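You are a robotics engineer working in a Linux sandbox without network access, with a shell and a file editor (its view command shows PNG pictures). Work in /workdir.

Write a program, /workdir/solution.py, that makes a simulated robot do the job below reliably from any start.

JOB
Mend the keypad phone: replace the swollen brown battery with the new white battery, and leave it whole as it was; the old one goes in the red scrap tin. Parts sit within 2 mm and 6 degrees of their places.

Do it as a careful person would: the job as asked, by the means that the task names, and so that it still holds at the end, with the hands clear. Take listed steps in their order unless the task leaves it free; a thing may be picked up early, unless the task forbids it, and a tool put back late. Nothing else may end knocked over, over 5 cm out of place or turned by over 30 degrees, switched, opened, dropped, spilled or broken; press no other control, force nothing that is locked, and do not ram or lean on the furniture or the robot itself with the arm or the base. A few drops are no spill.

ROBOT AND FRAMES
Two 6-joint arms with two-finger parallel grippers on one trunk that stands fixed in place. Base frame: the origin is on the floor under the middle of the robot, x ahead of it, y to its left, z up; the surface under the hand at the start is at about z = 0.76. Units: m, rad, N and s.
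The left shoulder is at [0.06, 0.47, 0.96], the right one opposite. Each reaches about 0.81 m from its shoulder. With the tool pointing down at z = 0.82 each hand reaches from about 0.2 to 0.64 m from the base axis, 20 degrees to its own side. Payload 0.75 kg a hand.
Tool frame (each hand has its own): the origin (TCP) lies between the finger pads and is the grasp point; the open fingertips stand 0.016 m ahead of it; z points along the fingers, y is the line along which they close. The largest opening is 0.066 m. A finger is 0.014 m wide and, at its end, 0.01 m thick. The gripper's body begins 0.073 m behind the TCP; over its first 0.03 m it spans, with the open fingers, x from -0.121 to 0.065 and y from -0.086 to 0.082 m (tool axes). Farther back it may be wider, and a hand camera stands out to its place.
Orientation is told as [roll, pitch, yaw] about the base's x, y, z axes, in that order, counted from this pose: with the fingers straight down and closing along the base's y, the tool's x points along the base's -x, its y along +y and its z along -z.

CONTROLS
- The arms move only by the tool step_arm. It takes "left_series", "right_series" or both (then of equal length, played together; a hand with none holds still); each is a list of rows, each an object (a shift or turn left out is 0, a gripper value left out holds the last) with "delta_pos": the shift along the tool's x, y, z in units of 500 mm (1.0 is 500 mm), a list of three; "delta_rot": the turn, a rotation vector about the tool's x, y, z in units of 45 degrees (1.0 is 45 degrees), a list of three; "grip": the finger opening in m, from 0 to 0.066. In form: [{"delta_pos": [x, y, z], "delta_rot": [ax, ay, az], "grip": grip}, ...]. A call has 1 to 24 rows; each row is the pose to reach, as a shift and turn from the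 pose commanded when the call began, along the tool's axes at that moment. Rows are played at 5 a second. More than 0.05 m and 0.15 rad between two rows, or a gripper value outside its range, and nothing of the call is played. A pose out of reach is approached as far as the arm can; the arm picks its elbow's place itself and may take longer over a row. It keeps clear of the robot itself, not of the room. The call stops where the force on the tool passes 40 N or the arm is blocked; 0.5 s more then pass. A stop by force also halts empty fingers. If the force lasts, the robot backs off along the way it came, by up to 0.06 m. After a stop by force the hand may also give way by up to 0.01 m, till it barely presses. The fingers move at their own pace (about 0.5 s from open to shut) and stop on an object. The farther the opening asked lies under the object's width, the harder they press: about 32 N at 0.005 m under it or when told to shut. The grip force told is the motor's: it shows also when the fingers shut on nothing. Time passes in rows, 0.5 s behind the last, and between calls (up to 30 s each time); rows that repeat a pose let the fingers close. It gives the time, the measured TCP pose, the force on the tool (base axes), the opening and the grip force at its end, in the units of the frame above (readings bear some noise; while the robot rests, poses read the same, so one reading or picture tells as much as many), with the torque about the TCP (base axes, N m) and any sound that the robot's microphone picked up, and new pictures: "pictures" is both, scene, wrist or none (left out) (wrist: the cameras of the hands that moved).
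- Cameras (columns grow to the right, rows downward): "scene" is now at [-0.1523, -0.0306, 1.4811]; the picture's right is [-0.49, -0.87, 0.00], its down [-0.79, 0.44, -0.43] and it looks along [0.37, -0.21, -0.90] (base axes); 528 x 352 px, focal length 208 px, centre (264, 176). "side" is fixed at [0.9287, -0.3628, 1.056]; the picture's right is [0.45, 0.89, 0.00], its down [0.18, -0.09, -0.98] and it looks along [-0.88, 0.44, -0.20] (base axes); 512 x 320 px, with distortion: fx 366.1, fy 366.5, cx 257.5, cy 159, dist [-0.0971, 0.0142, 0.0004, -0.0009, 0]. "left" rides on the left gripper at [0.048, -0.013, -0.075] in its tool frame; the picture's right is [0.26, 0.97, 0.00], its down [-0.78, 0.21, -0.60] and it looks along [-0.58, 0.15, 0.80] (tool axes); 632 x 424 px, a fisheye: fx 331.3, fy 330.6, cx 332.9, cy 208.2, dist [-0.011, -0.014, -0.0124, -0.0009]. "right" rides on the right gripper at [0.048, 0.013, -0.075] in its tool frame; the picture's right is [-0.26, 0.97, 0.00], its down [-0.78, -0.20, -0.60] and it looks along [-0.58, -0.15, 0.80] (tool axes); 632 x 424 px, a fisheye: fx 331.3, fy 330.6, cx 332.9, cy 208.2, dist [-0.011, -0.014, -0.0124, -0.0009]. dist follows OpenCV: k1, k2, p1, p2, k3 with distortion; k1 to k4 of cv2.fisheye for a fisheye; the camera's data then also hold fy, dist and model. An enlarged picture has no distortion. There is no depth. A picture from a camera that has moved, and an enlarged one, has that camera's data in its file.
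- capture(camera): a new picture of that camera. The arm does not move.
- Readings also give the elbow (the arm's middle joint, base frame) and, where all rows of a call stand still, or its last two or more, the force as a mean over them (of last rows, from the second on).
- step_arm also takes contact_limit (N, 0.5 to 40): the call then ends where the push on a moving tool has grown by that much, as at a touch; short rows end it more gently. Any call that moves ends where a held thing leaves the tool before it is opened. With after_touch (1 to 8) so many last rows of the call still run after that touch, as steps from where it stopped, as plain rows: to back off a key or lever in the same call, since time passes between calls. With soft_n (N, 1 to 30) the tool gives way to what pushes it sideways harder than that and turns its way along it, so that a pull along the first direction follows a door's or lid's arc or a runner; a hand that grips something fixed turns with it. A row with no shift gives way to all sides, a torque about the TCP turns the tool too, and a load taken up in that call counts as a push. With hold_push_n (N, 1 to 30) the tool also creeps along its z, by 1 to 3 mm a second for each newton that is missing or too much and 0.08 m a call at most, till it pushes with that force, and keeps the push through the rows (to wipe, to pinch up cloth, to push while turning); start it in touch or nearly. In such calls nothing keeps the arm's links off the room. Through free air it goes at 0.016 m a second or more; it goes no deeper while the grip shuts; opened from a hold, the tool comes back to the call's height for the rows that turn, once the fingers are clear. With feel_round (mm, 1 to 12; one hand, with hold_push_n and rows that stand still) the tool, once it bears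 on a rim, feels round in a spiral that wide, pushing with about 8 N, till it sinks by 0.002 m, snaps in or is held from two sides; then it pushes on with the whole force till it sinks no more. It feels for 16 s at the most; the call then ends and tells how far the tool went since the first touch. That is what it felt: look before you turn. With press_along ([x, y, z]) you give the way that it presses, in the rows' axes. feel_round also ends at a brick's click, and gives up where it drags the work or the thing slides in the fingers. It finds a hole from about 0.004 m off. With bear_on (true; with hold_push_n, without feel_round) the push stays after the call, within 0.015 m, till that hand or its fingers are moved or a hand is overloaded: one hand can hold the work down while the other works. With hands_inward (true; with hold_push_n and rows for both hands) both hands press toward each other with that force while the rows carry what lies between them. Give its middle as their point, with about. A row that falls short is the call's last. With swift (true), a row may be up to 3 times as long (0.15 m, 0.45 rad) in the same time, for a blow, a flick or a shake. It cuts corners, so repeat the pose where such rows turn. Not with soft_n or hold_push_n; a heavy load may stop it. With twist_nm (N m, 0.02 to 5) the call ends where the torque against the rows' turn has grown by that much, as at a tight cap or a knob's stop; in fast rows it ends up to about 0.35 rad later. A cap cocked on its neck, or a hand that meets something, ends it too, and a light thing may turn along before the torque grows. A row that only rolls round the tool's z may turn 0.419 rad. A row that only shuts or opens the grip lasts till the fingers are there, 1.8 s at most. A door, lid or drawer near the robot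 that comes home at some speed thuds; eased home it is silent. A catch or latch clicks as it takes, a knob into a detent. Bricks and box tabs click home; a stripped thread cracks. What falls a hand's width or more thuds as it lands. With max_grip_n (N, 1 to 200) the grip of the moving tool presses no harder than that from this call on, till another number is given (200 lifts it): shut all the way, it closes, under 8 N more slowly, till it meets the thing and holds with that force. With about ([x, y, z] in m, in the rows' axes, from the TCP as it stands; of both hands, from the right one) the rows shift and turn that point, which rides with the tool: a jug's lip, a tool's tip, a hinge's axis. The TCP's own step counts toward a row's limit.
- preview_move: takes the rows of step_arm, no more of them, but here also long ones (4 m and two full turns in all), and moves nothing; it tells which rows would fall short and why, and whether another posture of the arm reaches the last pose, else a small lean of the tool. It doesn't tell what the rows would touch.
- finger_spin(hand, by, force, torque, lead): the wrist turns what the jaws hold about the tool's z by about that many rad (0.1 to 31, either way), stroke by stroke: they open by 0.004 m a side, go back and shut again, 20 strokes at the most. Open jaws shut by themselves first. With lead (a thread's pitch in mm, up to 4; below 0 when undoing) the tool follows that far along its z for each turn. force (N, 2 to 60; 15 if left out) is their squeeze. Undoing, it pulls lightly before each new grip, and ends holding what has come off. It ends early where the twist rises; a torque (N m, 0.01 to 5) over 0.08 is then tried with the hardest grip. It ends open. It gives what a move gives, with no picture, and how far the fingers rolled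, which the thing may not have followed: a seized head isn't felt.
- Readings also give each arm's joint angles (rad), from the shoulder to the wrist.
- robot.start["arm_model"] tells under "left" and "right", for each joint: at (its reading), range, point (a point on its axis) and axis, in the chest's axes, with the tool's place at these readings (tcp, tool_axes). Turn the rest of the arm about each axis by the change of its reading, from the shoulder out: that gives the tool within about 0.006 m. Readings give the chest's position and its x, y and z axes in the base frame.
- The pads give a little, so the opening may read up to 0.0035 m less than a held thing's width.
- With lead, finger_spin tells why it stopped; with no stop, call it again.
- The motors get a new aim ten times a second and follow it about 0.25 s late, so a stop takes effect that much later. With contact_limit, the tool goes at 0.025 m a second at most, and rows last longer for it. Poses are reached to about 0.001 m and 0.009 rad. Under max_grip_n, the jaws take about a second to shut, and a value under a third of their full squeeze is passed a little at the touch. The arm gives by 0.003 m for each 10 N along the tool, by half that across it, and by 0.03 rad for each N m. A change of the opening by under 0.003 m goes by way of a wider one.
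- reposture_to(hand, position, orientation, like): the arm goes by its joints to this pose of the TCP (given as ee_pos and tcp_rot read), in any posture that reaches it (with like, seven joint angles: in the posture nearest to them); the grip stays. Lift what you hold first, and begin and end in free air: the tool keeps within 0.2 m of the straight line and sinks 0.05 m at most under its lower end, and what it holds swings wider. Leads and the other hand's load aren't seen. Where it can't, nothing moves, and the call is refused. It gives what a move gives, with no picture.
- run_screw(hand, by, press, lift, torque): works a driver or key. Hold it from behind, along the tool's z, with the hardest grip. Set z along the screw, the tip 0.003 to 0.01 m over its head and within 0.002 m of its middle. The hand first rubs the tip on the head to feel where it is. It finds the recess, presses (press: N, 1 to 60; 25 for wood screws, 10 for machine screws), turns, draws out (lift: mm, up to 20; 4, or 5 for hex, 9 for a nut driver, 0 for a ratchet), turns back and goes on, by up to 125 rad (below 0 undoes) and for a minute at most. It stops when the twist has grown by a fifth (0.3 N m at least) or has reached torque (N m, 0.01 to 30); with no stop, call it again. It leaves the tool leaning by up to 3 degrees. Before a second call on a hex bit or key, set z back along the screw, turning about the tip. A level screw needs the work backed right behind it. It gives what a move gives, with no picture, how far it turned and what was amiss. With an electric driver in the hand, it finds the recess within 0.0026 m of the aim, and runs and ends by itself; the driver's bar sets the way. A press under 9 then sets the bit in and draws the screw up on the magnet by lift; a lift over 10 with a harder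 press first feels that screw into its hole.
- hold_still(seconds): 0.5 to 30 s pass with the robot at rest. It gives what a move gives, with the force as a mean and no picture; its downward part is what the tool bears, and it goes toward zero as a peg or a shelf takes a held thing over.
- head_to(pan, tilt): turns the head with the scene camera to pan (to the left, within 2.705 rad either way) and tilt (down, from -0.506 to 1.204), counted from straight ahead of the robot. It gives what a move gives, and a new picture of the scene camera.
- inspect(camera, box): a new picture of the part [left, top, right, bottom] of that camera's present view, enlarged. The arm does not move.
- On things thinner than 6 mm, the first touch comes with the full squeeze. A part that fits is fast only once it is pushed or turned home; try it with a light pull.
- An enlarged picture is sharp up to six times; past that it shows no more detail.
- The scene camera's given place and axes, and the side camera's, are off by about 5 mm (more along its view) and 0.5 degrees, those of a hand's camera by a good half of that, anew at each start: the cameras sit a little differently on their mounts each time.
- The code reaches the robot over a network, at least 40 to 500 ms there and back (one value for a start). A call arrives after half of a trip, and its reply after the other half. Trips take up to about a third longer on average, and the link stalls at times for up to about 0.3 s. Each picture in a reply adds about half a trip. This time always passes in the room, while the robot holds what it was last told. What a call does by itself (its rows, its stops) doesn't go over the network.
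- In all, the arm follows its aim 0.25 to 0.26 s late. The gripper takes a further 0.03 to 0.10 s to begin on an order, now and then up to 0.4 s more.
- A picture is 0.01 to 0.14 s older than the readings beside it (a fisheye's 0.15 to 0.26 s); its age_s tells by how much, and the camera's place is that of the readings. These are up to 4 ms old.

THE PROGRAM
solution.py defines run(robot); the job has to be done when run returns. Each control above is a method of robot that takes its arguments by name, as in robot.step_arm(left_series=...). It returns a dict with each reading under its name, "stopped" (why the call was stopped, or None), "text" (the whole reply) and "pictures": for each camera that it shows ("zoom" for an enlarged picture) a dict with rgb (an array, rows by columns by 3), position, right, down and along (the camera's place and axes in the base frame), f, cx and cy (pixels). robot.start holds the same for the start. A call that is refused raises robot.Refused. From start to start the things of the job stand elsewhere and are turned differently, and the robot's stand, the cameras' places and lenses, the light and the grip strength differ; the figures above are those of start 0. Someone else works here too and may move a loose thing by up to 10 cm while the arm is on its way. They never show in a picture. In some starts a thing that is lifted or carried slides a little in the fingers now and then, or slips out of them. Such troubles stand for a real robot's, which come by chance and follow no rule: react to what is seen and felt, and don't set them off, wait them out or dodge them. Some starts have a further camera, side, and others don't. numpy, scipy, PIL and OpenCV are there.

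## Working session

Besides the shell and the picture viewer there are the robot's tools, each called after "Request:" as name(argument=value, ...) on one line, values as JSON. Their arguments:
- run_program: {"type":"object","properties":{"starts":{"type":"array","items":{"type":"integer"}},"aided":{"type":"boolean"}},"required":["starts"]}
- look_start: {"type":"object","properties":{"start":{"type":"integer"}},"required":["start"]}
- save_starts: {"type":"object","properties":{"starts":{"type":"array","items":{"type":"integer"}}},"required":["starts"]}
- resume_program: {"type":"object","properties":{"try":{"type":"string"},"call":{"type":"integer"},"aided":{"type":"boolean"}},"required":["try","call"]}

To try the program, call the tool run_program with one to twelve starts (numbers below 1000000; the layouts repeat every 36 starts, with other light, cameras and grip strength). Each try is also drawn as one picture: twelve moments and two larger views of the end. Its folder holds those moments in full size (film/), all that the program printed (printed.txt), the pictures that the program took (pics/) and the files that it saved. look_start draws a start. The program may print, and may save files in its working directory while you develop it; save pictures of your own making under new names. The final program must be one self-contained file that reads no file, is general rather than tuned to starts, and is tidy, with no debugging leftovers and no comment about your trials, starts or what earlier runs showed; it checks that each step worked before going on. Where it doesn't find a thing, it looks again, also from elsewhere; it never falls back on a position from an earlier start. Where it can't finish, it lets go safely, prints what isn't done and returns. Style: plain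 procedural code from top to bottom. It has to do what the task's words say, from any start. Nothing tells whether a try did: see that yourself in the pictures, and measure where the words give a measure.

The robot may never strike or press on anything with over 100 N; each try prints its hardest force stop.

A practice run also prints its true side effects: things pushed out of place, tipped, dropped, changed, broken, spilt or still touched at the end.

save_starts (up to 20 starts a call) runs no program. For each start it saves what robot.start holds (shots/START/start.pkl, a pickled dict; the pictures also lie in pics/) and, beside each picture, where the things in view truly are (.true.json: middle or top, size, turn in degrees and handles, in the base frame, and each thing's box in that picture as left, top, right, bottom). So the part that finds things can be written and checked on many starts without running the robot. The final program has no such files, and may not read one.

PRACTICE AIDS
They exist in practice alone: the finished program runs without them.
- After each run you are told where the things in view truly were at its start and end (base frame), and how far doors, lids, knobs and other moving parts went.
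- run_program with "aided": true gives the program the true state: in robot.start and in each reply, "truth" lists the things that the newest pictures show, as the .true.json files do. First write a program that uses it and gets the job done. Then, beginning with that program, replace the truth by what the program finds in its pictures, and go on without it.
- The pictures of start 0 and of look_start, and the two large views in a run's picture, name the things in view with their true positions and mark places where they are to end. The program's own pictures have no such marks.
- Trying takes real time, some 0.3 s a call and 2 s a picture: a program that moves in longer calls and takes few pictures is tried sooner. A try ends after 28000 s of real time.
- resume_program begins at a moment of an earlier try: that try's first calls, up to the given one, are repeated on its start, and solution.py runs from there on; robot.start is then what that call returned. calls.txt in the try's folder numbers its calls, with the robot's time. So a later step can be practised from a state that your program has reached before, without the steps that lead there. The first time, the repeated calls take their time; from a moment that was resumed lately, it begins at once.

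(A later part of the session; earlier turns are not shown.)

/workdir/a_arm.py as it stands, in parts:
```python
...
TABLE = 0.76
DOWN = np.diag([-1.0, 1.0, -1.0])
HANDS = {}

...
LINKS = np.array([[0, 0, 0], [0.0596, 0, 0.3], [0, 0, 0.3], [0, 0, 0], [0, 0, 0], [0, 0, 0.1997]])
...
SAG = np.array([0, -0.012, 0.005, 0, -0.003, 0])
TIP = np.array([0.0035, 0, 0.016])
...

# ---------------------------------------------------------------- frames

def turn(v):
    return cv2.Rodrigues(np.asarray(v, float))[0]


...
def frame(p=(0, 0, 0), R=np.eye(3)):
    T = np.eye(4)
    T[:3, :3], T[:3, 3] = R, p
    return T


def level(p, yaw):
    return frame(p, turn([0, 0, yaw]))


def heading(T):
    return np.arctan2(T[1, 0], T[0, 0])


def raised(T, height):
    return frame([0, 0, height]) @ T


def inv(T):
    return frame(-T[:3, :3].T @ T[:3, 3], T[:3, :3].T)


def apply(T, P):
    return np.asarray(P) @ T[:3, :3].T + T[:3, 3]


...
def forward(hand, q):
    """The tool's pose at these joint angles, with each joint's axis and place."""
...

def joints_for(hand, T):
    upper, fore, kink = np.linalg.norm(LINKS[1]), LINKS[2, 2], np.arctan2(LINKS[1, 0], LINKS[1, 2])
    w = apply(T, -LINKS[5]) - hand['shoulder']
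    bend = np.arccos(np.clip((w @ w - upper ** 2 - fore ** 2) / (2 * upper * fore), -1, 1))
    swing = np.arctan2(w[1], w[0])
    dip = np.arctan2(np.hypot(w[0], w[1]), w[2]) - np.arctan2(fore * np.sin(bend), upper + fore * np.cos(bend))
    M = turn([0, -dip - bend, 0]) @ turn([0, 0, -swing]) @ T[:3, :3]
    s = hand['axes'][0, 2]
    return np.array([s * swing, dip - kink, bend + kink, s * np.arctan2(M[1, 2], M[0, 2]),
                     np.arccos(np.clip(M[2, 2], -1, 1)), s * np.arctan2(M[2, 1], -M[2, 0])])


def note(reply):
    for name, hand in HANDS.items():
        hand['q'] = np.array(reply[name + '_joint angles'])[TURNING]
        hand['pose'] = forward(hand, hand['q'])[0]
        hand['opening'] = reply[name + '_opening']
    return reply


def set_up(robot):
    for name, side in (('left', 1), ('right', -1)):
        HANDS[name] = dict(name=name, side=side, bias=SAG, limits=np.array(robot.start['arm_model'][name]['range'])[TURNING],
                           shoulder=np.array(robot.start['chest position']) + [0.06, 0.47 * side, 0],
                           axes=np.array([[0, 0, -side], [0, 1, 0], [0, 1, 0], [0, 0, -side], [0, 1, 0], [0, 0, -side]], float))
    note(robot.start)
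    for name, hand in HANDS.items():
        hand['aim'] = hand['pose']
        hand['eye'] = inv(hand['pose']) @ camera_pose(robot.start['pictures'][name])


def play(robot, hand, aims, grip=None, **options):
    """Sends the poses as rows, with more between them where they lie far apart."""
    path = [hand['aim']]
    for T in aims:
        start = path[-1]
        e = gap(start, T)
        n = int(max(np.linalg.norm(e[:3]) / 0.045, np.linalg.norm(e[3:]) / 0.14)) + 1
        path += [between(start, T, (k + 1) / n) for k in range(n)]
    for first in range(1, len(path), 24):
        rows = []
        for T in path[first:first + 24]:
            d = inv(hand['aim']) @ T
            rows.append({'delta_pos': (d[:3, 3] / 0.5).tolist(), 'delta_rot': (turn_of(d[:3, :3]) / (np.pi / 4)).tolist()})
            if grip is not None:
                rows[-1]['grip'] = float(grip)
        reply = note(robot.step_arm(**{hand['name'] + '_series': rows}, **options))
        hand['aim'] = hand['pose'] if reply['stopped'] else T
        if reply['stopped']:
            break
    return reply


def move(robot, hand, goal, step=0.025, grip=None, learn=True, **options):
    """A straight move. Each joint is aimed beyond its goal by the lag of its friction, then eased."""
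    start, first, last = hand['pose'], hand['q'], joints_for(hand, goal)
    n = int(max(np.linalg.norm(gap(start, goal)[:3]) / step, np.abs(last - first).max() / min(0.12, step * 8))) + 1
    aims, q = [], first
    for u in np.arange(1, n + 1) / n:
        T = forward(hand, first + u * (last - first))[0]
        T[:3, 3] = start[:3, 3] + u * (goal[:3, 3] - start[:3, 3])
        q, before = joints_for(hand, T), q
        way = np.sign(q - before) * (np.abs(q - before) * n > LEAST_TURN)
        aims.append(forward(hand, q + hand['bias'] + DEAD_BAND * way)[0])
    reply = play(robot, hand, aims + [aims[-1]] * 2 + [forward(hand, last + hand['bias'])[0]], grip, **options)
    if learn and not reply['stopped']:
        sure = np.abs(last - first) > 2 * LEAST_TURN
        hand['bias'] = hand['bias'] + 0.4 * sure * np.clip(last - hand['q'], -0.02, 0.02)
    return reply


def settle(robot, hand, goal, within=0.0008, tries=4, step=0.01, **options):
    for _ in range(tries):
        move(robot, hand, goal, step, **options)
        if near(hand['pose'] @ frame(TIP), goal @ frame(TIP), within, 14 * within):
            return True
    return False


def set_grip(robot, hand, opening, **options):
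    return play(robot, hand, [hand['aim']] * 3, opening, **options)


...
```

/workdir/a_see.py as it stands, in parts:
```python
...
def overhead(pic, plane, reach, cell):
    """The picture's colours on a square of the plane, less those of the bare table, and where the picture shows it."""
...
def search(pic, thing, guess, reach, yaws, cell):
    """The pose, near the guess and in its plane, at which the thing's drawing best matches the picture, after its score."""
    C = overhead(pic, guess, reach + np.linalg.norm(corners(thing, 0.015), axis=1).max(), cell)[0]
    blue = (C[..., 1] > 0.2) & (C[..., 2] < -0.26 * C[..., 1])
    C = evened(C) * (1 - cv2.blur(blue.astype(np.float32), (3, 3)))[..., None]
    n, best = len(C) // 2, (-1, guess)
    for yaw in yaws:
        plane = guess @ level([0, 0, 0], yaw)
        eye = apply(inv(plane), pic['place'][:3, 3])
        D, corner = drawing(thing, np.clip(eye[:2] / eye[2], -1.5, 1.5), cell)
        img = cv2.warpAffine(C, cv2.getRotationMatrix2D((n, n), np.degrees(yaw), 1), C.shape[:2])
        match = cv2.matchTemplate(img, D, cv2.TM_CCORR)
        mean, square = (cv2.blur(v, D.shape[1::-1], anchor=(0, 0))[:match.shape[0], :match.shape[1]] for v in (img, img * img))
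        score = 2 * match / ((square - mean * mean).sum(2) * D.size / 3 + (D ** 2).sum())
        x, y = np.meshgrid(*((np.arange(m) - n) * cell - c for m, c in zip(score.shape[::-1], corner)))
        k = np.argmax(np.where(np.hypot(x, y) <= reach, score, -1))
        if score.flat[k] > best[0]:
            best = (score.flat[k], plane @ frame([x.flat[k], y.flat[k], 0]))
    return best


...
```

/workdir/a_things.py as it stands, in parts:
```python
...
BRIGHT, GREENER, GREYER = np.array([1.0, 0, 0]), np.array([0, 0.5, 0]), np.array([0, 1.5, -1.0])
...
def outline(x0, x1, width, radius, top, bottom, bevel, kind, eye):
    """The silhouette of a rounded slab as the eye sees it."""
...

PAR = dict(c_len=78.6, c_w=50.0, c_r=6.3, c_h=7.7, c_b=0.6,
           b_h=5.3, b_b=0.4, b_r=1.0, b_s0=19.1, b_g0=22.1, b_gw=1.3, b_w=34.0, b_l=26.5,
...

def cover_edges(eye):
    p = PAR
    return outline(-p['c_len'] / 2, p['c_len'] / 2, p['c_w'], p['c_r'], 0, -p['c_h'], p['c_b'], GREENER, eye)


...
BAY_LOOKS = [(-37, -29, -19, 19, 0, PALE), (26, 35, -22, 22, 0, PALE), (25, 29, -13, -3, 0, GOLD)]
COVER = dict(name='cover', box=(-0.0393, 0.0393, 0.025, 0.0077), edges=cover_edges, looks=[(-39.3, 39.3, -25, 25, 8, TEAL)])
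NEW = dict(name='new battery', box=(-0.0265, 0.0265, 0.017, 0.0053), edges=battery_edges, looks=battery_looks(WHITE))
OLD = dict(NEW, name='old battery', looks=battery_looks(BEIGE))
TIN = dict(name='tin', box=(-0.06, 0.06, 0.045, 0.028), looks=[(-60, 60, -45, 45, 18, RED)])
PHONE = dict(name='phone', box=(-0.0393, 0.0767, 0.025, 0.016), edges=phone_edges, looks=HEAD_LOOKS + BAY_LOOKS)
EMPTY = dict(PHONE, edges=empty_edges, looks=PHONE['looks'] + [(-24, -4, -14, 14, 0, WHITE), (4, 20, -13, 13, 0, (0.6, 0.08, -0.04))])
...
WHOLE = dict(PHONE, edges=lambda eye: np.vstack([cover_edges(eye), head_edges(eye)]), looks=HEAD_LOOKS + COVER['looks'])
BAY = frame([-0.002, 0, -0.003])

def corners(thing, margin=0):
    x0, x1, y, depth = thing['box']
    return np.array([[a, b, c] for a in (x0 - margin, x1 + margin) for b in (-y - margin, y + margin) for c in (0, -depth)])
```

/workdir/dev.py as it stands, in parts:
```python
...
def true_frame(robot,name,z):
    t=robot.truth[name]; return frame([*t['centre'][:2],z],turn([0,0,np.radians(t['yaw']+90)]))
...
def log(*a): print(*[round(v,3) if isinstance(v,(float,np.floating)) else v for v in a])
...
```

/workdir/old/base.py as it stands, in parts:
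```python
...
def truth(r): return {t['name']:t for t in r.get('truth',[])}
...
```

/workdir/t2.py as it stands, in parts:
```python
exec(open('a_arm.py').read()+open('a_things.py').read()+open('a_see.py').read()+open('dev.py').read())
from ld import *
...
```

View /workdir/pics/m.png

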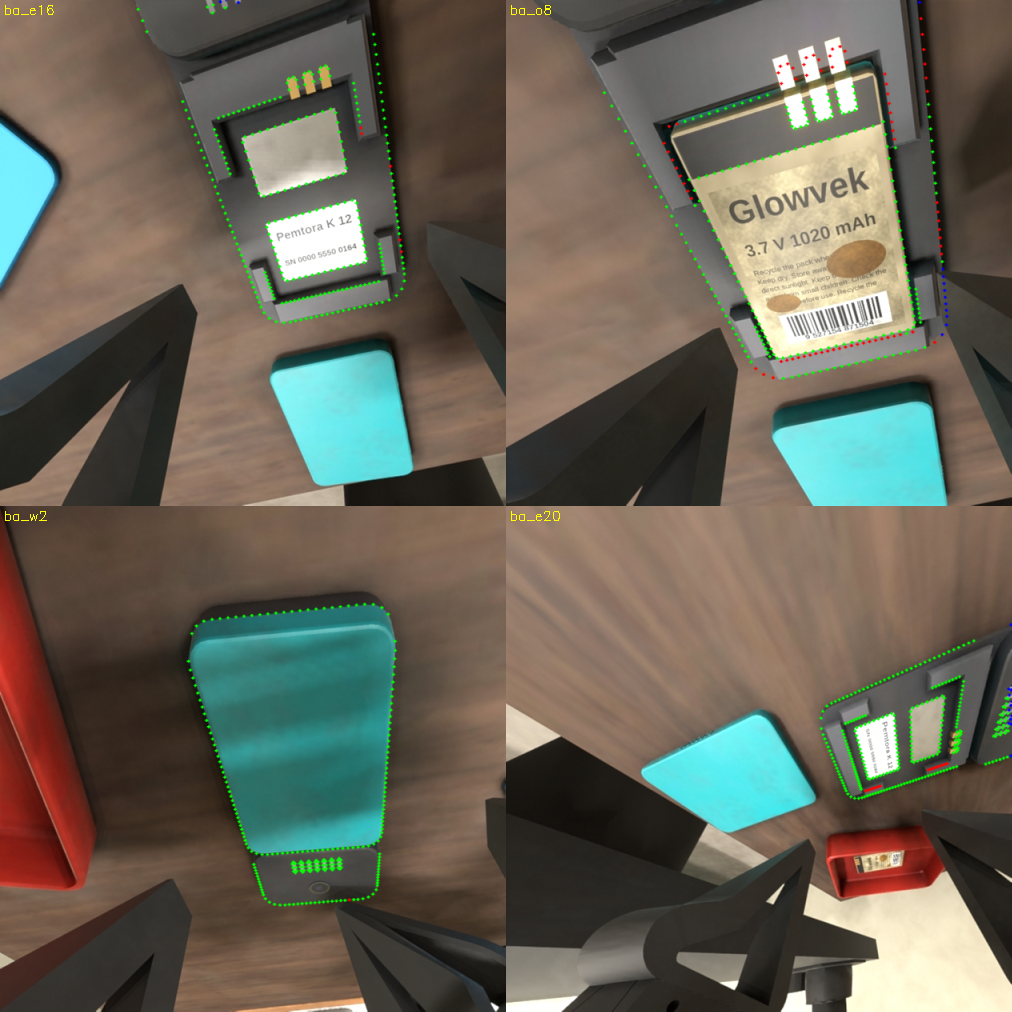

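```bash
cd /workdir; export OMP_NUM_THREADS=1; python3 - <<'E'
import re
s=open('a_things.py').read()
a=s.index('PAR = dict('); b=s.index('def cover_edges')
s=s[:a]+'''PAR = dict(c_len=78.7, c_w=50.0, c_r=5.8, c_h=8.8, c_b=0.7,
           b_h=5.0, b_b=0.2, b_r=0.8, b_s0=18.8, b_g0=21.8, b_gw=1.35, b_w=34.0, b_l=26.6,
           p_x0=-39.3, p_x1=76.55, p_w=50.0, p_r=7.6, p_deck=-6.9, p_b=1.7, p_hb=2.1, p_bot=-14.3,
           s_x0=44.85, s_x1=51.9, s_w=0.65, s_p=3.0, w_z=-4.1, g_x1=29.4, g_w=1.15, g_z=-4.15,
           w_x1=-29.3, w_x2=26.4, w_y0=18.35, bay_x=-1.2, bay_y=0.0, bay_z=-3.2,
           l_x0=-23.45, l_x1=-3.4, l_w=14.0, m_x0=4.45, m_x1=20.5, m_w=13.0, l_z=-8.0)


'''+s[b:]
s=s.replace("BAY = frame([-0.002, 0, -0.003])","BAY = frame([-0.0014, 0, -0.003])")
s=s.replace("box=(-0.0393, 0.0393, 0.025, 0.0077), edges=cover_edges","box=(-0.0393, 0.0393, 0.025, 0.0085), depth=0.0065, squeeze=20, edges=cover_edges")
s=s.replace("box=(-0.0265, 0.0265, 0.017, 0.0053), edges=battery_edges","box=(-0.0265, 0.0265, 0.017, 0.0053), depth=0.0043, squeeze=15, edges=battery_edges")
s=s.replace("box=(-0.0393, 0.0767, 0.025, 0.016), edges=phone_edges","box=(-0.0393, 0.0767, 0.025, 0.016), depth=0.013, squeeze=25, edges=phone_edges")
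open('a_things.py','w').write(s)
E
cat > a_plan.py <<'E'


# ---------------------------------------------------------------- room and reach

def hand_balls(opening):
    """The hand as balls (x, y, z, radius) in the tool's frame, the fingers' fourteen first."""
    y = opening / 2
    finger = [(0.0035, y + 0.002, 0.011, 0.005), (0.003, y + 0.006, 0, 0.009), (0.002, y + 0.011, -0.014, 0.015)]
    finger += [(x, y + 0.016, z, 0.016) for x in (-0.014, 0.015) for z in (-0.034, -0.052)]
    body = [(0, y, -0.085, 0.023) for y in np.linspace(-0.064, 0.064, 7)] + [(-0.028, 0, -0.092, 0.02), (0.025, 0, -0.092, 0.02)]
    body += [(x, y, z, r) for y in (-0.013, 0.013)
             for x, z, r in ((0.048, -0.082, 0.015), (-0.103, -0.111, 0.021), (-0.08, -0.121, 0.021), (-0.055, -0.122, 0.021))]
    wrist = [(-0.008, 0, -0.115, 0.04), (-0.008, 0, -0.15, 0.04), (0, 0, -0.195, 0.038)]
    return np.vstack([finger, np.multiply(finger, [1, -1, 1, 1]), body, wrist])


def arm_balls(hand, T, opening):
    B, points = hand_balls(opening), forward(hand, joints_for(hand, T))[2]
    return np.vstack([np.c_[apply(T, B[:, :3]), B[:, 3]], np.c_[np.linspace(points[2], points[3], 7), [0.036] * 7]])


def clearance(A, B):
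    return (np.linalg.norm(A[:, None, :3] - B[:, :3], axis=2) - A[:, None, 3] - B[:, 3]).min()


def lack(value, ample, least):
    """Zero for an ample value, rising to one at the least that will do, and far more below that."""
    short = max(0, (ample - value) / (ample - least))
    return short ** 2 + UNFIT * (short > 1)


def strain(hand, T, opening):
    """How ill a pose suits the arm: by its stretch, its joints' limits and its room over the table, the tin and the trunk."""
    q, B = joints_for(hand, T), arm_balls(hand, T, opening)
    P = apply(inv(PLACES['tin']), B[:, :3])
    outside = np.abs(P[:, :2]) - TIN['box'][1:3] + 0.0015
    to_wall = np.where(outside.max(1) > 0, np.linalg.norm(np.maximum(outside, 0), axis=1), outside.max(1))
    to_trunk = np.linalg.norm(np.maximum(B[:, [0, 2]] - [0.17, 0.83], 0), axis=1)
    return (lack(q[2], 1.2, 0.55) + lack(q[4], 0.6, 0.3)
            + lack(np.minimum(q - hand['limits'][:, 0], hand['limits'][:, 1] - q).min(), 0.3, 0.1)
            + lack((B[14:, 2] - B[14:, 3]).min() - TABLE, 0.06, 0.035)
            + lack((np.hypot(to_wall, np.maximum(P[:, 2], 0)) - B[:, 3]).min(), 0.012, -0.012)
            + lack((to_trunk - B[:, 3]).min(), 0.03, 0.005))


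def tips_at(p, R):
    """The tool's pose with the fingertips at p, turned by R from straight down."""
    return frame(p, R @ DOWN) @ frame(-TIP)


def holds(thing):
    """The ways to hold a thing by its sides, as the tool's poses in its frame, each after its cost."""
    return [(pitch ** 2 + 0.1 * flip, tips_at([0, 0, 0.005 * abs(np.sin(pitch)) - thing['depth']], turn([0, 0, flip * np.pi]) @ turn([0, pitch, 0])))
            for flip in (0, 1) for pitch in (-0.6, -0.45, -0.3, -0.15, 0, 0.15, 0.3, 0.45)]


def open_for(thing):
    return 2 * thing['box'][2] + 0.01


def hold_strain(hand, thing, T):
    return max(strain(hand, raised(T, height), open_for(thing)) for height in (0, HOVER))


def ways_to_hold(thing, T):
    """The hands and holds that suit a thing at this pose, the best first, each after its cost."""
    ways = [(cost + hold_strain(hand, thing, T @ hold), hand, hold) for hand in HANDS.values() for cost, hold in holds(thing)]
    return sorted((way for way in ways if way[0] < UNFIT), key=lambda way: way[0])


def plan_opening(phone):
    """The hand and hold for the cover, and the other hand and its pose on the phone's head, after their cost."""
    best, leans = (UNFIT,), {}
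    for cost, worker, hold in ways_to_hold(COVER, phone):
        holder = HANDS['left' if worker['side'] < 0 else 'right']
        if holder['name'] not in leans:
            poses = [tips_at(HEAD, turn(lean * np.array([-np.sin(way), np.cos(way), 0])) @ turn([0, 0, yaw]))
                     for way in np.radians(np.arange(0, 136, 15)) * holder['side'] for lean in np.radians([25, 40, 50, 60])
                     for yaw in way + np.radians([-90, -60, -30, 0, 30, 60, 90])]
            leans[holder['name']] = sorted(((0.4 * strain(holder, phone @ T, 0), T) for T in poses), key=lambda lean: lean[0])
        A = np.vstack([arm_balls(worker, raised(phone @ hold, height), open_for(COVER)) for height in (0, 0.025, HOVER)])
        for more, T in leans[holder['name']]:
            if cost + more >= best[0] or more > 0.4 * UNFIT:
                break
            total = cost + more + lack(clearance(A, arm_balls(holder, phone @ T, 0)), 0.035, 0.012)
            if total < best[0]:
                best = (total, worker, hold, holder, T)
    return best
E
sed -i 's/^HANDS = {}/HANDS, PLACES = {}, {}\nHOVER, UNFIT = 0.045, 100/' a_arm.py
echo "HEAD = np.array([0.063, 0, 0])" > /tmp/h; sed -i '/^BAY = /r /tmp/h' a_things.py
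cat > p1.py <<'E'
exec(''.join(open(f).read() for f in('a_arm.py','a_things.py','a_see.py','a_plan.py','dev.py')))
import json,time,sys
class Rb: pass
def load(s):
    rb=Rb(); rb.start=pickle.load(open(f'shots/{s}/start.pkl','rb')); set_up(rb)
    rb.truth={}
    for c in('scene','left','right'):
        rb.truth.update({t['name']:t for t in json.load(open(f'shots/{s}/pics/000_{c}.true.json'))['things']})
    PLACES['tin']=true_frame(rb,'red scrap tin',0.788)
    return rb,true_frame(rb,'teal battery cover',0.776),true_frame(rb,'new white battery',0.7653)
def hd(hold):
    R=hold[:3,:3]@DOWN; f=R[1,1]<0; return '%s%+.2f'%('F' if f else 'n',np.arcsin(-R[2,0]))
if __name__=='__main__':
  for s in range(36):
    rb,P,N=load(s); t0=time.time(); b=plan_opening(P)
    if b[0]>=UNFIT: o='NONE'
    else:
        c,w,hold,h,T=b; z=-T[:3,2]
        A=np.vstack([arm_balls(w,raised(P@hold,e),0.06) for e in(0,.025,HOVER)])
        o='%.2f %-5s %s q2 %.2f | az %4.0f lean %2.0f q2 %.2f clr %2.0f'%(c,w['name'],hd(hold),joints_for(w,P@hold)[2],np.degrees(np.arctan2(z[1],z[0])),np.degrees(np.arccos(z[2])),joints_for(h,P@T)[2],1000*clearance(A,arm_balls(h,P@T,0)))
    W=ways_to_hold(NEW,P@BAY); d=[(c+hold_strain(h,NEW,N@hold),h['name'],hd(hold)) for c,h,hold in W]
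    tins=[PLACES['tin']@level([x,0,-0.018],y) for x in(-.015,0,.015) for y in np.radians(np.arange(0,360,30))]
    e=[(c+0.5*min(hold_strain(h,NEW,G@hold) for G in tins),h['name'],hd(hold)) for c,h,hold in W[:8]]
    print('%2d'%s,o,'|| bay %.2f %s %s'%(W[0][0],W[0][1]['name'][0],hd(W[0][2])),'| new %.2f %.1s %s'%min(d),'| tin %.2f %.1s %s'%min(e),'%.1fs'%(time.time()-t0))
E
python3 p1.py
```

```text
Traceback (most recent call last):
  File "/workdir/p1.py", line 15, in <module>
    rb,P,N=load(s); t0=time.time(); b=plan_opening(P)
           ~~~~^^^
  File "/workdir/p1.py", line 5, in load
    rb=Rb(); rb.start=pickle.load(open(f'shots/{s}/start.pkl','rb')); set_up(rb)
                                                                      ~~~~~~^^^^
  File "<string>", line 112, in set_up
KeyError: 'arm_model'
```

```bash
cd /workdir; export OMP_NUM_THREADS=1; sed -i "s#rb.start=pickle.load(open(f'shots/{s}/start.pkl','rb')); set_up#rb.start=START; set_up#; s#^class Rb: pass#class Rb: pass\nSTART=pickle.load(open('runs/021_start0/log.pkl','rb'))[0][2]#" p1.py; python3 p1.py
```

```text
 0 0.39 left  F+0.45 q2 1.15 | az  -30 lean 25 q2 0.98 clr 32 || bay 0.10 r n-0.15 | new 0.10 r n-0.15 | tin 0.10 r n-0.15 1.7s
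 1 NONE || bay 0.00 l n-0.00 | new 204.58 l F-0.45 | tin 103.44 l n-0.00 1.4s
 2 1.00 right n-0.60 q2 1.61 | az   75 lean 25 q2 0.89 clr 21 || bay 0.02 r n-0.00 | new 1.13 l F+0.30 | tin 0.02 r n-0.00 2.0s
 3 0.57 left  n-0.60 q2 1.05 | az  -45 lean 25 q2 1.06 clr 33 || bay 0.40 r n-0.15 | new 1.95 l n-0.45 | tin 0.40 r n-0.15 1.2s
 4 1.15 left  n-0.60 q2 1.01 | az  -75 lean 25 q2 0.99 clr 21 || bay 0.04 r n-0.15 | new 0.60 l n-0.45 | tin 0.04 r n-0.15 1.7s
 5 1.04 left  n-0.60 q2 0.92 | az  -60 lean 25 q2 1.07 clr 27 || bay 0.01 r n-0.00 | new 1.94 l n-0.45 | tin 0.01 r n-0.00 1.5s
 6 NONE || bay 0.03 r n-0.00 | new 2.14 r n-0.60 | tin 0.03 r n-0.00 1.5s
 7 0.41 right F+0.45 q2 1.44 | az   15 lean 25 q2 1.15 clr 39 || bay 0.09 r n-0.30 | new 0.21 l n+0.15 | tin 0.09 r n-0.30 1.6s
 8 0.50 left  F+0.30 q2 1.45 | az  -15 lean 25 q2 1.12 clr 23 || bay 0.02 l n-0.15 | new 0.78 r n-0.45 | tin 0.02 r n-0.00 2.2s
 9 0.46 left  n-0.60 q2 1.14 | az  -45 lean 25 q2 1.13 clr 33 || bay 0.00 r n-0.00 | new 0.59 l n-0.30 | tin 0.00 r n-0.00 1.7s
10 0.46 right n-0.60 q2 1.74 | az   45 lean 25 q2 1.19 clr 33 || bay 0.00 r n-0.00 | new 0.13 l n-0.15 | tin 0.00 r n-0.00 2.2s
11 0.82 left  n-0.60 q2 1.23 | az  -60 lean 25 q2 0.84 clr 27 || bay 0.06 r n-0.15 | new 0.32 l F+0.30 | tin 0.06 r n-0.15 2.0s
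12 NONE || bay 0.00 r n-0.00 | new 0.00 r n-0.00 | tin 0.00 r n-0.00 1.0s
13 NONE || bay 0.14 l n-0.30 | new 0.14 l n-0.30 | tin 0.55 l n-0.45 0.9s
14 0.73 left  n-0.60 q2 1.02 | az  -45 lean 25 q2 0.95 clr 33 || bay 0.62 l n-0.60 | new 208.86 l n-0.45 | tin 104.74 l n-0.60 0.6s
15 0.38 right F+0.45 q2 1.27 | az   30 lean 25 q2 1.03 clr 32 || bay 0.00 l n-0.00 | new 0.84 r n-0.45 | tin 0.13 r n-0.30 2.2s
16 0.96 right F+0.45 q2 1.47 | az   45 lean 25 q2 0.74 clr 27 || bay 0.09 r n-0.30 | new 207.13 r n-0.15 | tin 0.09 r n-0.30 1.1s
17 NONE || bay 0.00 r n-0.00 | new 1.29 r F-0.30 | tin 0.00 r n-0.00 1.1s
18 0.52 left  n-0.60 q2 1.31 | az  -45 lean 25 q2 0.97 clr 33 || bay 0.00 r n-0.00 | new 0.04 l n-0.15 | tin 0.00 r n-0.00 2.2s
19 0.62 right n-0.60 q2 1.36 | az   60 lean 25 q2 0.99 clr 27 || bay 0.10 l n-0.15 | new 0.18 r n-0.15 | tin 0.11 r n-0.30 1.9s
20 0.45 left  n-0.60 q2 1.43 | az  -45 lean 25 q2 1.24 clr 33 || bay 0.00 r n-0.00 | new 0.03 l n-0.15 | tin 0.00 r n-0.00 2.2s
21 0.75 right n-0.60 q2 1.08 | az   60 lean 25 q2 0.92 clr 27 || bay 0.02 l n-0.00 | new 0.02 l n-0.00 | tin 51.57 l n-0.45 2.0s
22 0.45 left  n-0.60 q2 1.26 | az  -45 lean 25 q2 1.14 clr 33 || bay 0.00 r n-0.00 | new 2.42 l F-0.00 | tin 0.00 r n-0.00 2.0s
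23 NONE || bay 0.00 r n-0.00 | new 0.06 r n-0.00 | tin 0.00 r n-0.00 1.1s
24 1.22 right n-0.60 q2 0.88 | az   60 lean 25 q2 1.05 clr 27 || bay 0.00 l n-0.00 | new 206.92 l n-0.00 | tin 101.84 l F+0.30 1.8s
25 0.80 left  n-0.45 q2 1.40 | az  -45 lean 25 q2 1.05 clr 18 || bay 0.09 l n-0.30 | new 0.10 l n-0.30 | tin 103.61 l n-0.30 0.9s
26 NONE || bay 0.11 r n-0.30 | new 0.20 r n-0.30 | tin 0.11 r n-0.30 1.0s
27 1.78 left  n-0.60 q2 0.85 | az  -75 lean 25 q2 0.91 clr 21 || bay 0.07 r n-0.15 | new 0.07 r n-0.15 | tin 0.07 r n-0.15 1.6s
28 0.91 right n-0.60 q2 1.61 | az   60 lean 25 q2 0.84 clr 27 || bay 0.02 r n-0.15 | new 0.95 l n-0.30 | tin 0.02 r n-0.15 1.7s
29 1.64 right n-0.45 q2 1.62 | az   75 lean 25 q2 0.79 clr 15 || bay 0.02 r n-0.15 | new 0.14 r n-0.00 | tin 0.02 r n-0.15 1.3s
30 0.54 right n-0.60 q2 1.76 | az   45 lean 25 q2 1.08 clr 33 || bay 0.00 r n-0.00 | new 0.18 l n-0.15 | tin 0.00 r n-0.00 2.3s
31 NONE || bay 0.00 r n-0.00 | new 206.97 r n-0.00 | tin 0.00 r n-0.00 1.4s
32 0.45 left  F+0.30 q2 1.52 | az  -15 lean 25 q2 1.41 clr 23 || bay 0.02 l n-0.15 | new 0.02 l n-0.15 | tin 0.05 r n+0.15 1.9s
33 0.73 left  n-0.60 q2 1.23 | az  -30 lean 25 q2 1.18 clr 34 || bay 0.29 l n-0.45 | new 1.29 l n-0.45 | tin 0.55 r n+0.15 1.5s
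34 0.54 right n-0.60 q2 1.75 | az   45 lean 25 q2 1.25 clr 33 || bay 0.00 r n-0.00 | new 0.14 l n-0.00 | tin 0.00 r n-0.00 2.3s
35 1.52 right n-0.60 q2 1.03 | az   75 lean 25 q2 0.71 clr 21 || bay 0.12 l n-0.30 | new 0.12 l n-0.30 | tin 0.56 r n-0.45 1.6s
```

```bash
cd /workdir; export OMP_NUM_THREADS=1; python3 - <<'E'
s=open('a_arm.py').read()
a=s.index('def joints_for'); b=s.index('def note')
s=s[:a]+'''def joints_for(hand, T):
    """The joint angles for a pose, or for each of many."""
    upper, fore, kink = np.linalg.norm(LINKS[1]), LINKS[2, 2], np.arctan2(LINKS[1, 0], LINKS[1, 2])
    x, y, z = np.moveaxis(T[..., :3, 3] - T[..., :3, :3] @ LINKS[5] - hand['shoulder'], -1, 0)
    bend = np.arccos(np.clip((x * x + y * y + z * z - upper ** 2 - fore ** 2) / (2 * upper * fore), -1, 0.98))
    swing = np.arctan2(y, x)
    dip = np.arctan2(np.hypot(x, y), z) - np.arctan2(fore * np.sin(bend), upper + fore * np.cos(bend))
    a, b, c, d = np.cos(swing), np.sin(swing), np.cos(dip + bend), np.sin(dip + bend)
    M = np.moveaxis([[c * a, c * b, -d], [-b, a, 0 * a], [d * a, d * b, c]], (0, 1), (-2, -1)) @ T[..., :3, :3]
    s = hand['axes'][0, 2]
    return np.stack([s * swing, dip - kink, bend + kink, s * np.arctan2(M[..., 1, 2], M[..., 0, 2]),
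                     np.arccos(np.clip(M[..., 2, 2], -1, 1)), s * np.arctan2(M[..., 2, 1], -M[..., 2, 0])], -1)


'''+s[b:]
s=s.replace("    return np.asarray(P) @ T[:3, :3].T + T[:3, 3]","    return (T[..., :3, :3] @ np.swapaxes(P, -1, -2) + T[..., :3, 3:]).swapaxes(-1, -2)")
s=s.replace('''# ---------------------------------------------------------------- frames
''','''class Setback(Exception):
    """An attempt went wrong, and its step has to begin anew."""


# ---------------------------------------------------------------- frames
''')
s=s.replace("HANDS[name] = dict(name=name, side=side, bias=SAG,","HANDS[name] = dict(name=name, side=side, bias=SAG, load=None, sighted=False,")
s=s.replace("""        hand['aim'] = hand['pose'] if reply['stopped'] else T
        if reply['stopped']:
            break
    return reply
""","""        hand['aim'] = T
        if reply['stopped'] or 'as far as' in reply['text']:
            hand['aim'] = hand['pose']
            raise Setback(f"the {hand['name']} arm stopped short: {reply['stopped'] or 'out of reach'}")
    return reply
""")
s=s.replace("    if learn and not reply['stopped']:","    if learn:")
a=s.index('def settle'); b=s.index('def set_grip'); s=s[:a]+s[b:]
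open('a_arm.py','w').write(s)
s=open('a_see.py').read()
s=s.replace("apply(inv(plane), pic['place'][:3, 3])","(inv(plane) @ pic['place'])[:3, 3]")
open('a_see.py','w').write(s)
E
cat > a_plan.py <<'E'


# ---------------------------------------------------------------- room and reach

def hand_balls(opening):
    """The hand as balls (x, y, z, radius) in the tool's frame, the fingers' fourteen first."""
    y = opening / 2
    finger = [(0.0035, y + 0.002, 0.011, 0.005), (0.003, y + 0.006, 0, 0.009), (0.002, y + 0.011, -0.014, 0.015)]
    finger += [(x, y + 0.016, z, 0.016) for x in (-0.014, 0.015) for z in (-0.034, -0.052)]
    body = [(0, y, -0.085, 0.023) for y in np.linspace(-0.064, 0.064, 7)] + [(-0.028, 0, -0.092, 0.02), (0.025, 0, -0.092, 0.02)]
    body += [(x, y, z, r) for y in (-0.013, 0.013)
             for x, z, r in ((0.048, -0.082, 0.015), (-0.103, -0.111, 0.021), (-0.08, -0.121, 0.021), (-0.055, -0.122, 0.021))]
    wrist = [(-0.008, 0, -0.115, 0.04), (-0.008, 0, -0.15, 0.04), (0, 0, -0.195, 0.038)]
    return np.vstack([finger, np.multiply(finger, [1, -1, 1, 1]), body, wrist])


def arm_balls(hand, T, opening):
    B, points = hand_balls(opening), forward(hand, joints_for(hand, T))[2]
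    return np.vstack([np.c_[apply(T, B[:, :3]), B[:, 3]], np.c_[np.linspace(points[2], points[3], 7), [0.036] * 7]])


def clearance(A, B):
    return (np.linalg.norm(A[:, None, :3] - B[:, :3], axis=2) - A[:, None, 3] - B[:, 3]).min()


def lack(value, ample, least):
    """Zero for an ample value, rising to one at the least that will do, and far more below that."""
    short = np.maximum(0, (ample - value) / (ample - least))
    return short ** 2 + UNFIT * (short > 1)


def strain(hand, T, opening):
    """How ill a pose, or each of many, suits the arm: by stretch, joint limits and room over the table, the tin and the trunk."""
    q, B = joints_for(hand, T), hand_balls(opening)
    P, radius = apply(T, B[:, :3]), B[:, 3]
    in_tin = apply(inv(PLACES['tin']), P)
    outside = np.abs(in_tin[..., :2]) - TIN['box'][1:3] + 0.0015
    to_wall = np.linalg.norm(np.maximum(outside, 0), axis=-1) + np.minimum(outside.max(-1), 0)
    to_trunk = np.linalg.norm(np.maximum(P[..., ::2] - [0.17, 0.83], 0), axis=-1)
    return (lack(q[..., 2], 1.2, 0.55) + lack(q[..., 4], 0.6, 0.3)
            + lack(np.minimum(q - hand['limits'][:, 0], hand['limits'][:, 1] - q).min(-1), 0.3, 0.1)
            + lack((P[..., 2] - radius)[..., 14:].min(-1) - TABLE, 0.055, 0.035)
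            + lack((np.hypot(to_wall, np.maximum(in_tin[..., 2], 0)) - radius).min(-1), 0.012, -0.012)
            + lack((to_trunk - radius).min(-1), 0.03, 0.005))


def tips_at(p, R):
    """The tool's pose with the fingertips at p, turned by R from straight down."""
    return frame(p, R @ DOWN) @ frame(-TIP)


def holds(thing):
    """The ways to hold a thing by its sides, as the tool's poses in its frame, each after its cost."""
    return [(pitch ** 2 + 0.15 * flip,
             tips_at([thing['middle'], 0, 0.005 * abs(np.sin(pitch)) - thing['depth']], turn([0, 0, flip * np.pi]) @ turn([0, pitch, 0])))
            for flip in (0, 1) for pitch in (-0.6, -0.45, -0.3, -0.15, 0, 0.15, 0.3, 0.45)]


def open_for(thing):
    return 2 * thing['box'][2] + 0.01


def hold_strain(hand, thing, T):
    return np.maximum(strain(hand, T, open_for(thing)), strain(hand, raised(T, HOVER), open_for(thing)))


def ways_to_hold(thing, poses):
    """The hands and holds that suit a thing at one of these poses, the best first, each after its cost."""
    ways = [(cost + hold_strain(hand, thing, poses @ hold).min(), hand, hold) for hand in HANDS.values() for cost, hold in holds(thing)]
    return sorted((way for way in ways if way[0] < UNFIT), key=lambda way: way[0])


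def plan_opening(phone):
    """The hand and hold for the cover, then the other hand and its pose on the phone's head, after their cost."""
    best = (UNFIT,)
    for cost, worker, hold in ways_to_hold(COVER, phone):
        if cost > best[0]:
            break
        holder = HANDS['left' if worker['side'] < 0 else 'right']
        poses = np.array([tips_at(HEAD, turn(lean * np.array([-np.sin(way), np.cos(way), 0])) @ turn([0, 0, way + yaw]))
                          for way in np.radians(np.arange(0, 121, 15)) * holder['side'] for lean in np.radians([22, 30, 38, 46])
                          for yaw in np.radians([-60, -30, 0, 30, 60])])
        costs = cost + 0.5 * strain(holder, phone @ poses, 0)
        swept = np.vstack([arm_balls(worker, raised(phone @ hold, height), open_for(COVER)) for height in (0, HOVER / 2, HOVER)])
        for k in np.argsort(costs):
            if costs[k] > min(best[0], UNFIT / 2):
                break
            total = costs[k] + lack(clearance(swept, arm_balls(holder, phone @ poses[k], 0)), 0.035, 0.012)
            if total < best[0]:
                best = (total, worker, hold, holder, poses[k])
    return best


def free_spots(view, thing, T):
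    """Poses for a thing that now lies at T, on bare table with room for the fingers, and the cost of each."""
    C, shown = overhead(view, BENCH, 0.3, 0.003)
    bare = (shown & (np.abs(C[..., 1]) < 0.045) & (np.abs(C[..., 2]) < 0.06)).astype(np.uint8)

    def cells(P):
        return np.clip(np.round((P[..., :2] - BENCH[:2, 3] + 0.3) / 0.003), 0, len(bare) - 1).astype(np.int32)

    if thing['name'] == 'phone':
        cv2.fillConvexPoly(bare, cv2.convexHull(cells(apply(T, corners(thing, 0.012)))), 1)
    room = cv2.distanceTransform(bare, cv2.DIST_L2, 3) * 0.003
    x0, x1, y, height = thing['box']
    print_ = [[a, b, 0] for a in np.linspace(x0, x1, 7) for b in np.linspace(-y, y, 4)] + [[thing['middle'], s * (y + 0.012), 0] for s in (-1, 1)]
    turned = [turn([0, 0, heading(T) + yaw]) for yaw in np.radians(np.arange(0, 360, 22.5))]
    spots = np.array([frame([a, b, TABLE + height], R) for a in np.arange(0.26, 0.56, 0.015) for b in np.arange(-0.21, 0.22, 0.015) for R in turned])
    at = cells(apply(spots, np.array(print_)))
    cost = (lack(room[at[..., 1], at[..., 0]].min(1), 0.035, 0.008) + np.linalg.norm(spots[:, :2, 3] - T[:2, 3], axis=1)
            + 0.1 * (1 - spots[:, :3, 0] @ T[:3, 0]))
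    if cost.min() > UNFIT:
        raise Setback(f"there is no room to put the {thing['name']} down")
    return spots[cost < UNFIT], cost[cost < UNFIT]


def plan_stop(view, thing, T, ways, goals):
    """A hand, hold and free spot to lay a thing down, so that it can be taken from there to a goal, after their cost."""
    spots, costs = free_spots(view, thing, T)
    onward = np.min([cost + hold_strain(hand, thing, spots @ hold) for cost, hand, hold in ways_to_hold(thing, goals)[:3]] + [costs + UNFIT], 0)
    plans = []
    for cost, hand, hold in ways:
        total = cost + costs + np.minimum(onward, 5) + 0.5 * hold_strain(hand, thing, spots @ hold)
        plans.append((total.min(), hand, hold, spots[total.argmin()]))
    return min(plans, key=lambda plan: plan[0])


def plan_carry(view, thing, T, goals):
    """The hand and hold to take a thing, a free spot for it, and its goal; None for that where it must go by way of the spot."""
    ways = ways_to_hold(thing, T)
    if not ways:
        raise Setback(f"the {thing['name']} is out of reach")
    costs = np.array([cost + hold_strain(hand, thing, goals @ hold) for cost, hand, hold in ways])
    way, goal = np.unravel_index(costs.argmin(), costs.shape)
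    stop = plan_stop(view, thing, T, ways[:4], goals)
    log('   plan', thing['name'], 'direct', costs.min(), ways[way][1]['name'], hd(ways[way][2]), 'stop', stop[0], stop[1]['name'], hd(stop[2]))  #D
    if costs.min() > stop[0] + 0.4:
        return *stop[1:], None
    return *plan_stop(view, thing, T, [ways[way]], goals)[1:], goals[goal]


def plan_shift(view, phone):
    """A hand, hold and spot to move the phone to where both hands can work on it, after their cost."""
    spots, costs = free_spots(view, WHOLE, phone)
    ways = ways_to_hold(WHOLE, phone)[:6]
    if not ways:
        return (UNFIT,)
    carrying = np.array([cost + hold_strain(hand, WHOLE, spots @ hold) for cost, hand, hold in ways])
    costs = costs + 0.5 * carrying.min(0)
    middle = apply(spots, HEAD[None] / 2)[:, 0]
    promise = costs + (np.maximum(middle[:, 0] - 0.34, 0) / 0.15) ** 2 + (middle[:, 1] / 0.07) ** 2 + (spots[:, 1, 0] / 0.8) ** 2 + 2 * (spots[:, 0, 0] < 0)
    plans = [(costs[k] + plan_opening(spots[k])[0], *ways[carrying[:, k].argmin()][1:], spots[k]) for k in np.argsort(promise)[:12]]
    return min(plans, key=lambda plan: plan[0])
E
python3 - <<'E'
s=open('/workdir/a_things.py').read()
s=s.replace("depth=0.0065, squeeze=20,","middle=0, depth=0.0065, squeeze=20,").replace("depth=0.0043, squeeze=15,","middle=0, depth=0.0043, squeeze=15,").replace("depth=0.013, squeeze=25,","middle=0.015, depth=0.013, squeeze=25,")
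s=s.replace("HEAD = np","BENCH = frame([0.42, 0, TABLE])\nHEAD = np")
s=s.replace("TIN = dict(name='tin', box=(-0.06, 0.06, 0.045, 0.028), looks","TIN = dict(name='tin', box=(-0.06, 0.06, 0.045, 0.028), edges=lambda eye: outline(-60, 60, 90, 8, 0, -28, 1, -GREENER, eye),\n           looks")
open('/workdir/a_things.py','w').write(s)
E
cat >> dev.py <<'E'
def hd(hold):
    R=hold[:3,:3]@DOWN; f=R[1,1]<0; return '%s%+.2f'%('F' if f else 'n',np.arcsin(-R[2,0]))
E
cat > p2.py <<'E'
from p1 import *
rb,P,N=load(0); PLACES['tin']=frame([0.4,-0.6,0.788]); t0=time.time()
for yaw in (0,22,45,90,135,180):
    print('yaw',yaw)
    for x in (0.28,0.32,0.36,0.40,0.44,0.48):
        print('  x',x,' '.join('%5.2f'%min(9,plan_opening(level([x,y,0.776],np.radians(yaw)))[0]) for y in np.arange(-0.12,0.121,0.03)))
print(time.time()-t0)
E
python3 p2.py
```

```text
yaw 0
  x 0.28  1.76  1.39  0.79  0.74  0.86  0.74  0.79  1.39  1.75
  x 0.32  9.00  1.04  0.43  0.38  0.44  0.38  0.43  1.04  9.00
  x 0.36  9.00  9.00  0.69  0.45  0.57  0.45  0.68  9.00  9.00
  x 0.4  9.00  9.00  1.33  0.73  0.85  0.73  1.31  9.00  9.00
  x 0.44  9.00  9.00  9.00  1.53  9.00  1.53  9.00  9.00  9.00
  x 0.48  9.00  9.00  9.00  9.00  9.00  9.00  9.00  9.00  9.00
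yaw 22
  x 0.28  1.18  0.93  0.71  0.69  0.69  0.69  0.71  0.73  1.26
  x 0.32  1.10  0.76  0.55  0.39  0.37  0.37  0.37  0.37  0.80
  x 0.36  1.63  1.04  0.73  0.44  0.39  0.37  0.37  0.44  1.36
  x 0.4  2.51  1.55  0.95  0.64  0.47  0.37  0.37  0.75  9.00
  x 0.44  9.00  9.00  1.58  0.96  0.65  0.46  0.60  1.66  9.00
  x 0.48  9.00  9.00  9.00  1.91  1.05  0.84  1.53  9.00  9.00
yaw 45
  x 0.28  0.95  0.78  0.71  0.69  0.69  0.50  0.39  0.39  0.42
  x 0.32  1.14  0.59  0.35  0.26  0.25  0.25  0.25  0.35  0.38
  x 0.36  9.00  1.45  0.89  0.56  0.40  0.32  0.31  0.38  0.45
  x 0.4  9.00  1.48  0.99  0.64  0.45  0.37  0.39  0.44  0.84
  x 0.44  1.84  1.26  0.95  0.67  0.41  0.38  0.52  0.64  9.00
  x 0.48  9.00  1.53  0.93  0.71  0.66  0.58  0.60  1.71  9.00
yaw 90
  x 0.28  0.59  0.57  0.56  0.56  0.59  0.58  0.56  0.54  0.55
  x 0.32  0.36  0.35  0.38  0.41  0.43  0.43  0.42  0.46  0.46
  x 0.36  0.29  0.29  0.30  0.32  0.33  0.33  0.39  0.40  0.61
  x 0.4  0.29  0.29  0.29  0.29  0.29  0.35  0.37  0.56  1.59
  x 0.44  0.36  0.30  0.29  0.29  0.35  0.37  0.62  1.68  9.00
  x 0.48  0.52  0.36  0.31  0.37  0.42  0.84  9.00  9.00  9.00
yaw 135
  x 0.28  0.83  0.83  0.83  0.83  0.85  0.91  1.01  1.39  9.00
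  x 0.32  0.83  0.83  0.83  0.83  0.86  0.91  1.26  9.00  9.00
  x 0.36  0.42  0.41  0.41  0.41  0.45  0.86  9.00  9.00  9.00
  x 0.4  0.32  0.35  0.35  0.42  0.90  9.00  9.00  9.00  9.00
  x 0.44  0.27  0.27  0.42  1.20  9.00  9.00  9.00  9.00  9.00
  x 0.48  0.46  0.78  2.11  9.00  9.00  9.00  9.00  9.00  9.00
yaw 180
  x 0.28  9.00  9.00  9.00  9.00  9.00  9.00  9.00  9.00  9.00
  x 0.32  9.00  1.06  0.89  1.21  1.96  1.22  0.89  1.05  9.00
  x 0.36  9.00  1.29  1.21  1.55  9.00  1.56  1.21  1.28  9.00
  x 0.4  9.00  1.33  1.23  1.75  9.00  1.77  1.23  1.32  9.00
  x 0.44  9.00  9.00  2.13  9.00  9.00  9.00  2.14  9.00  9.00
  x 0.48  9.00  9.00  9.00  9.00  9.00  9.00  9.00  9.00  9.00
211.792982339859
```

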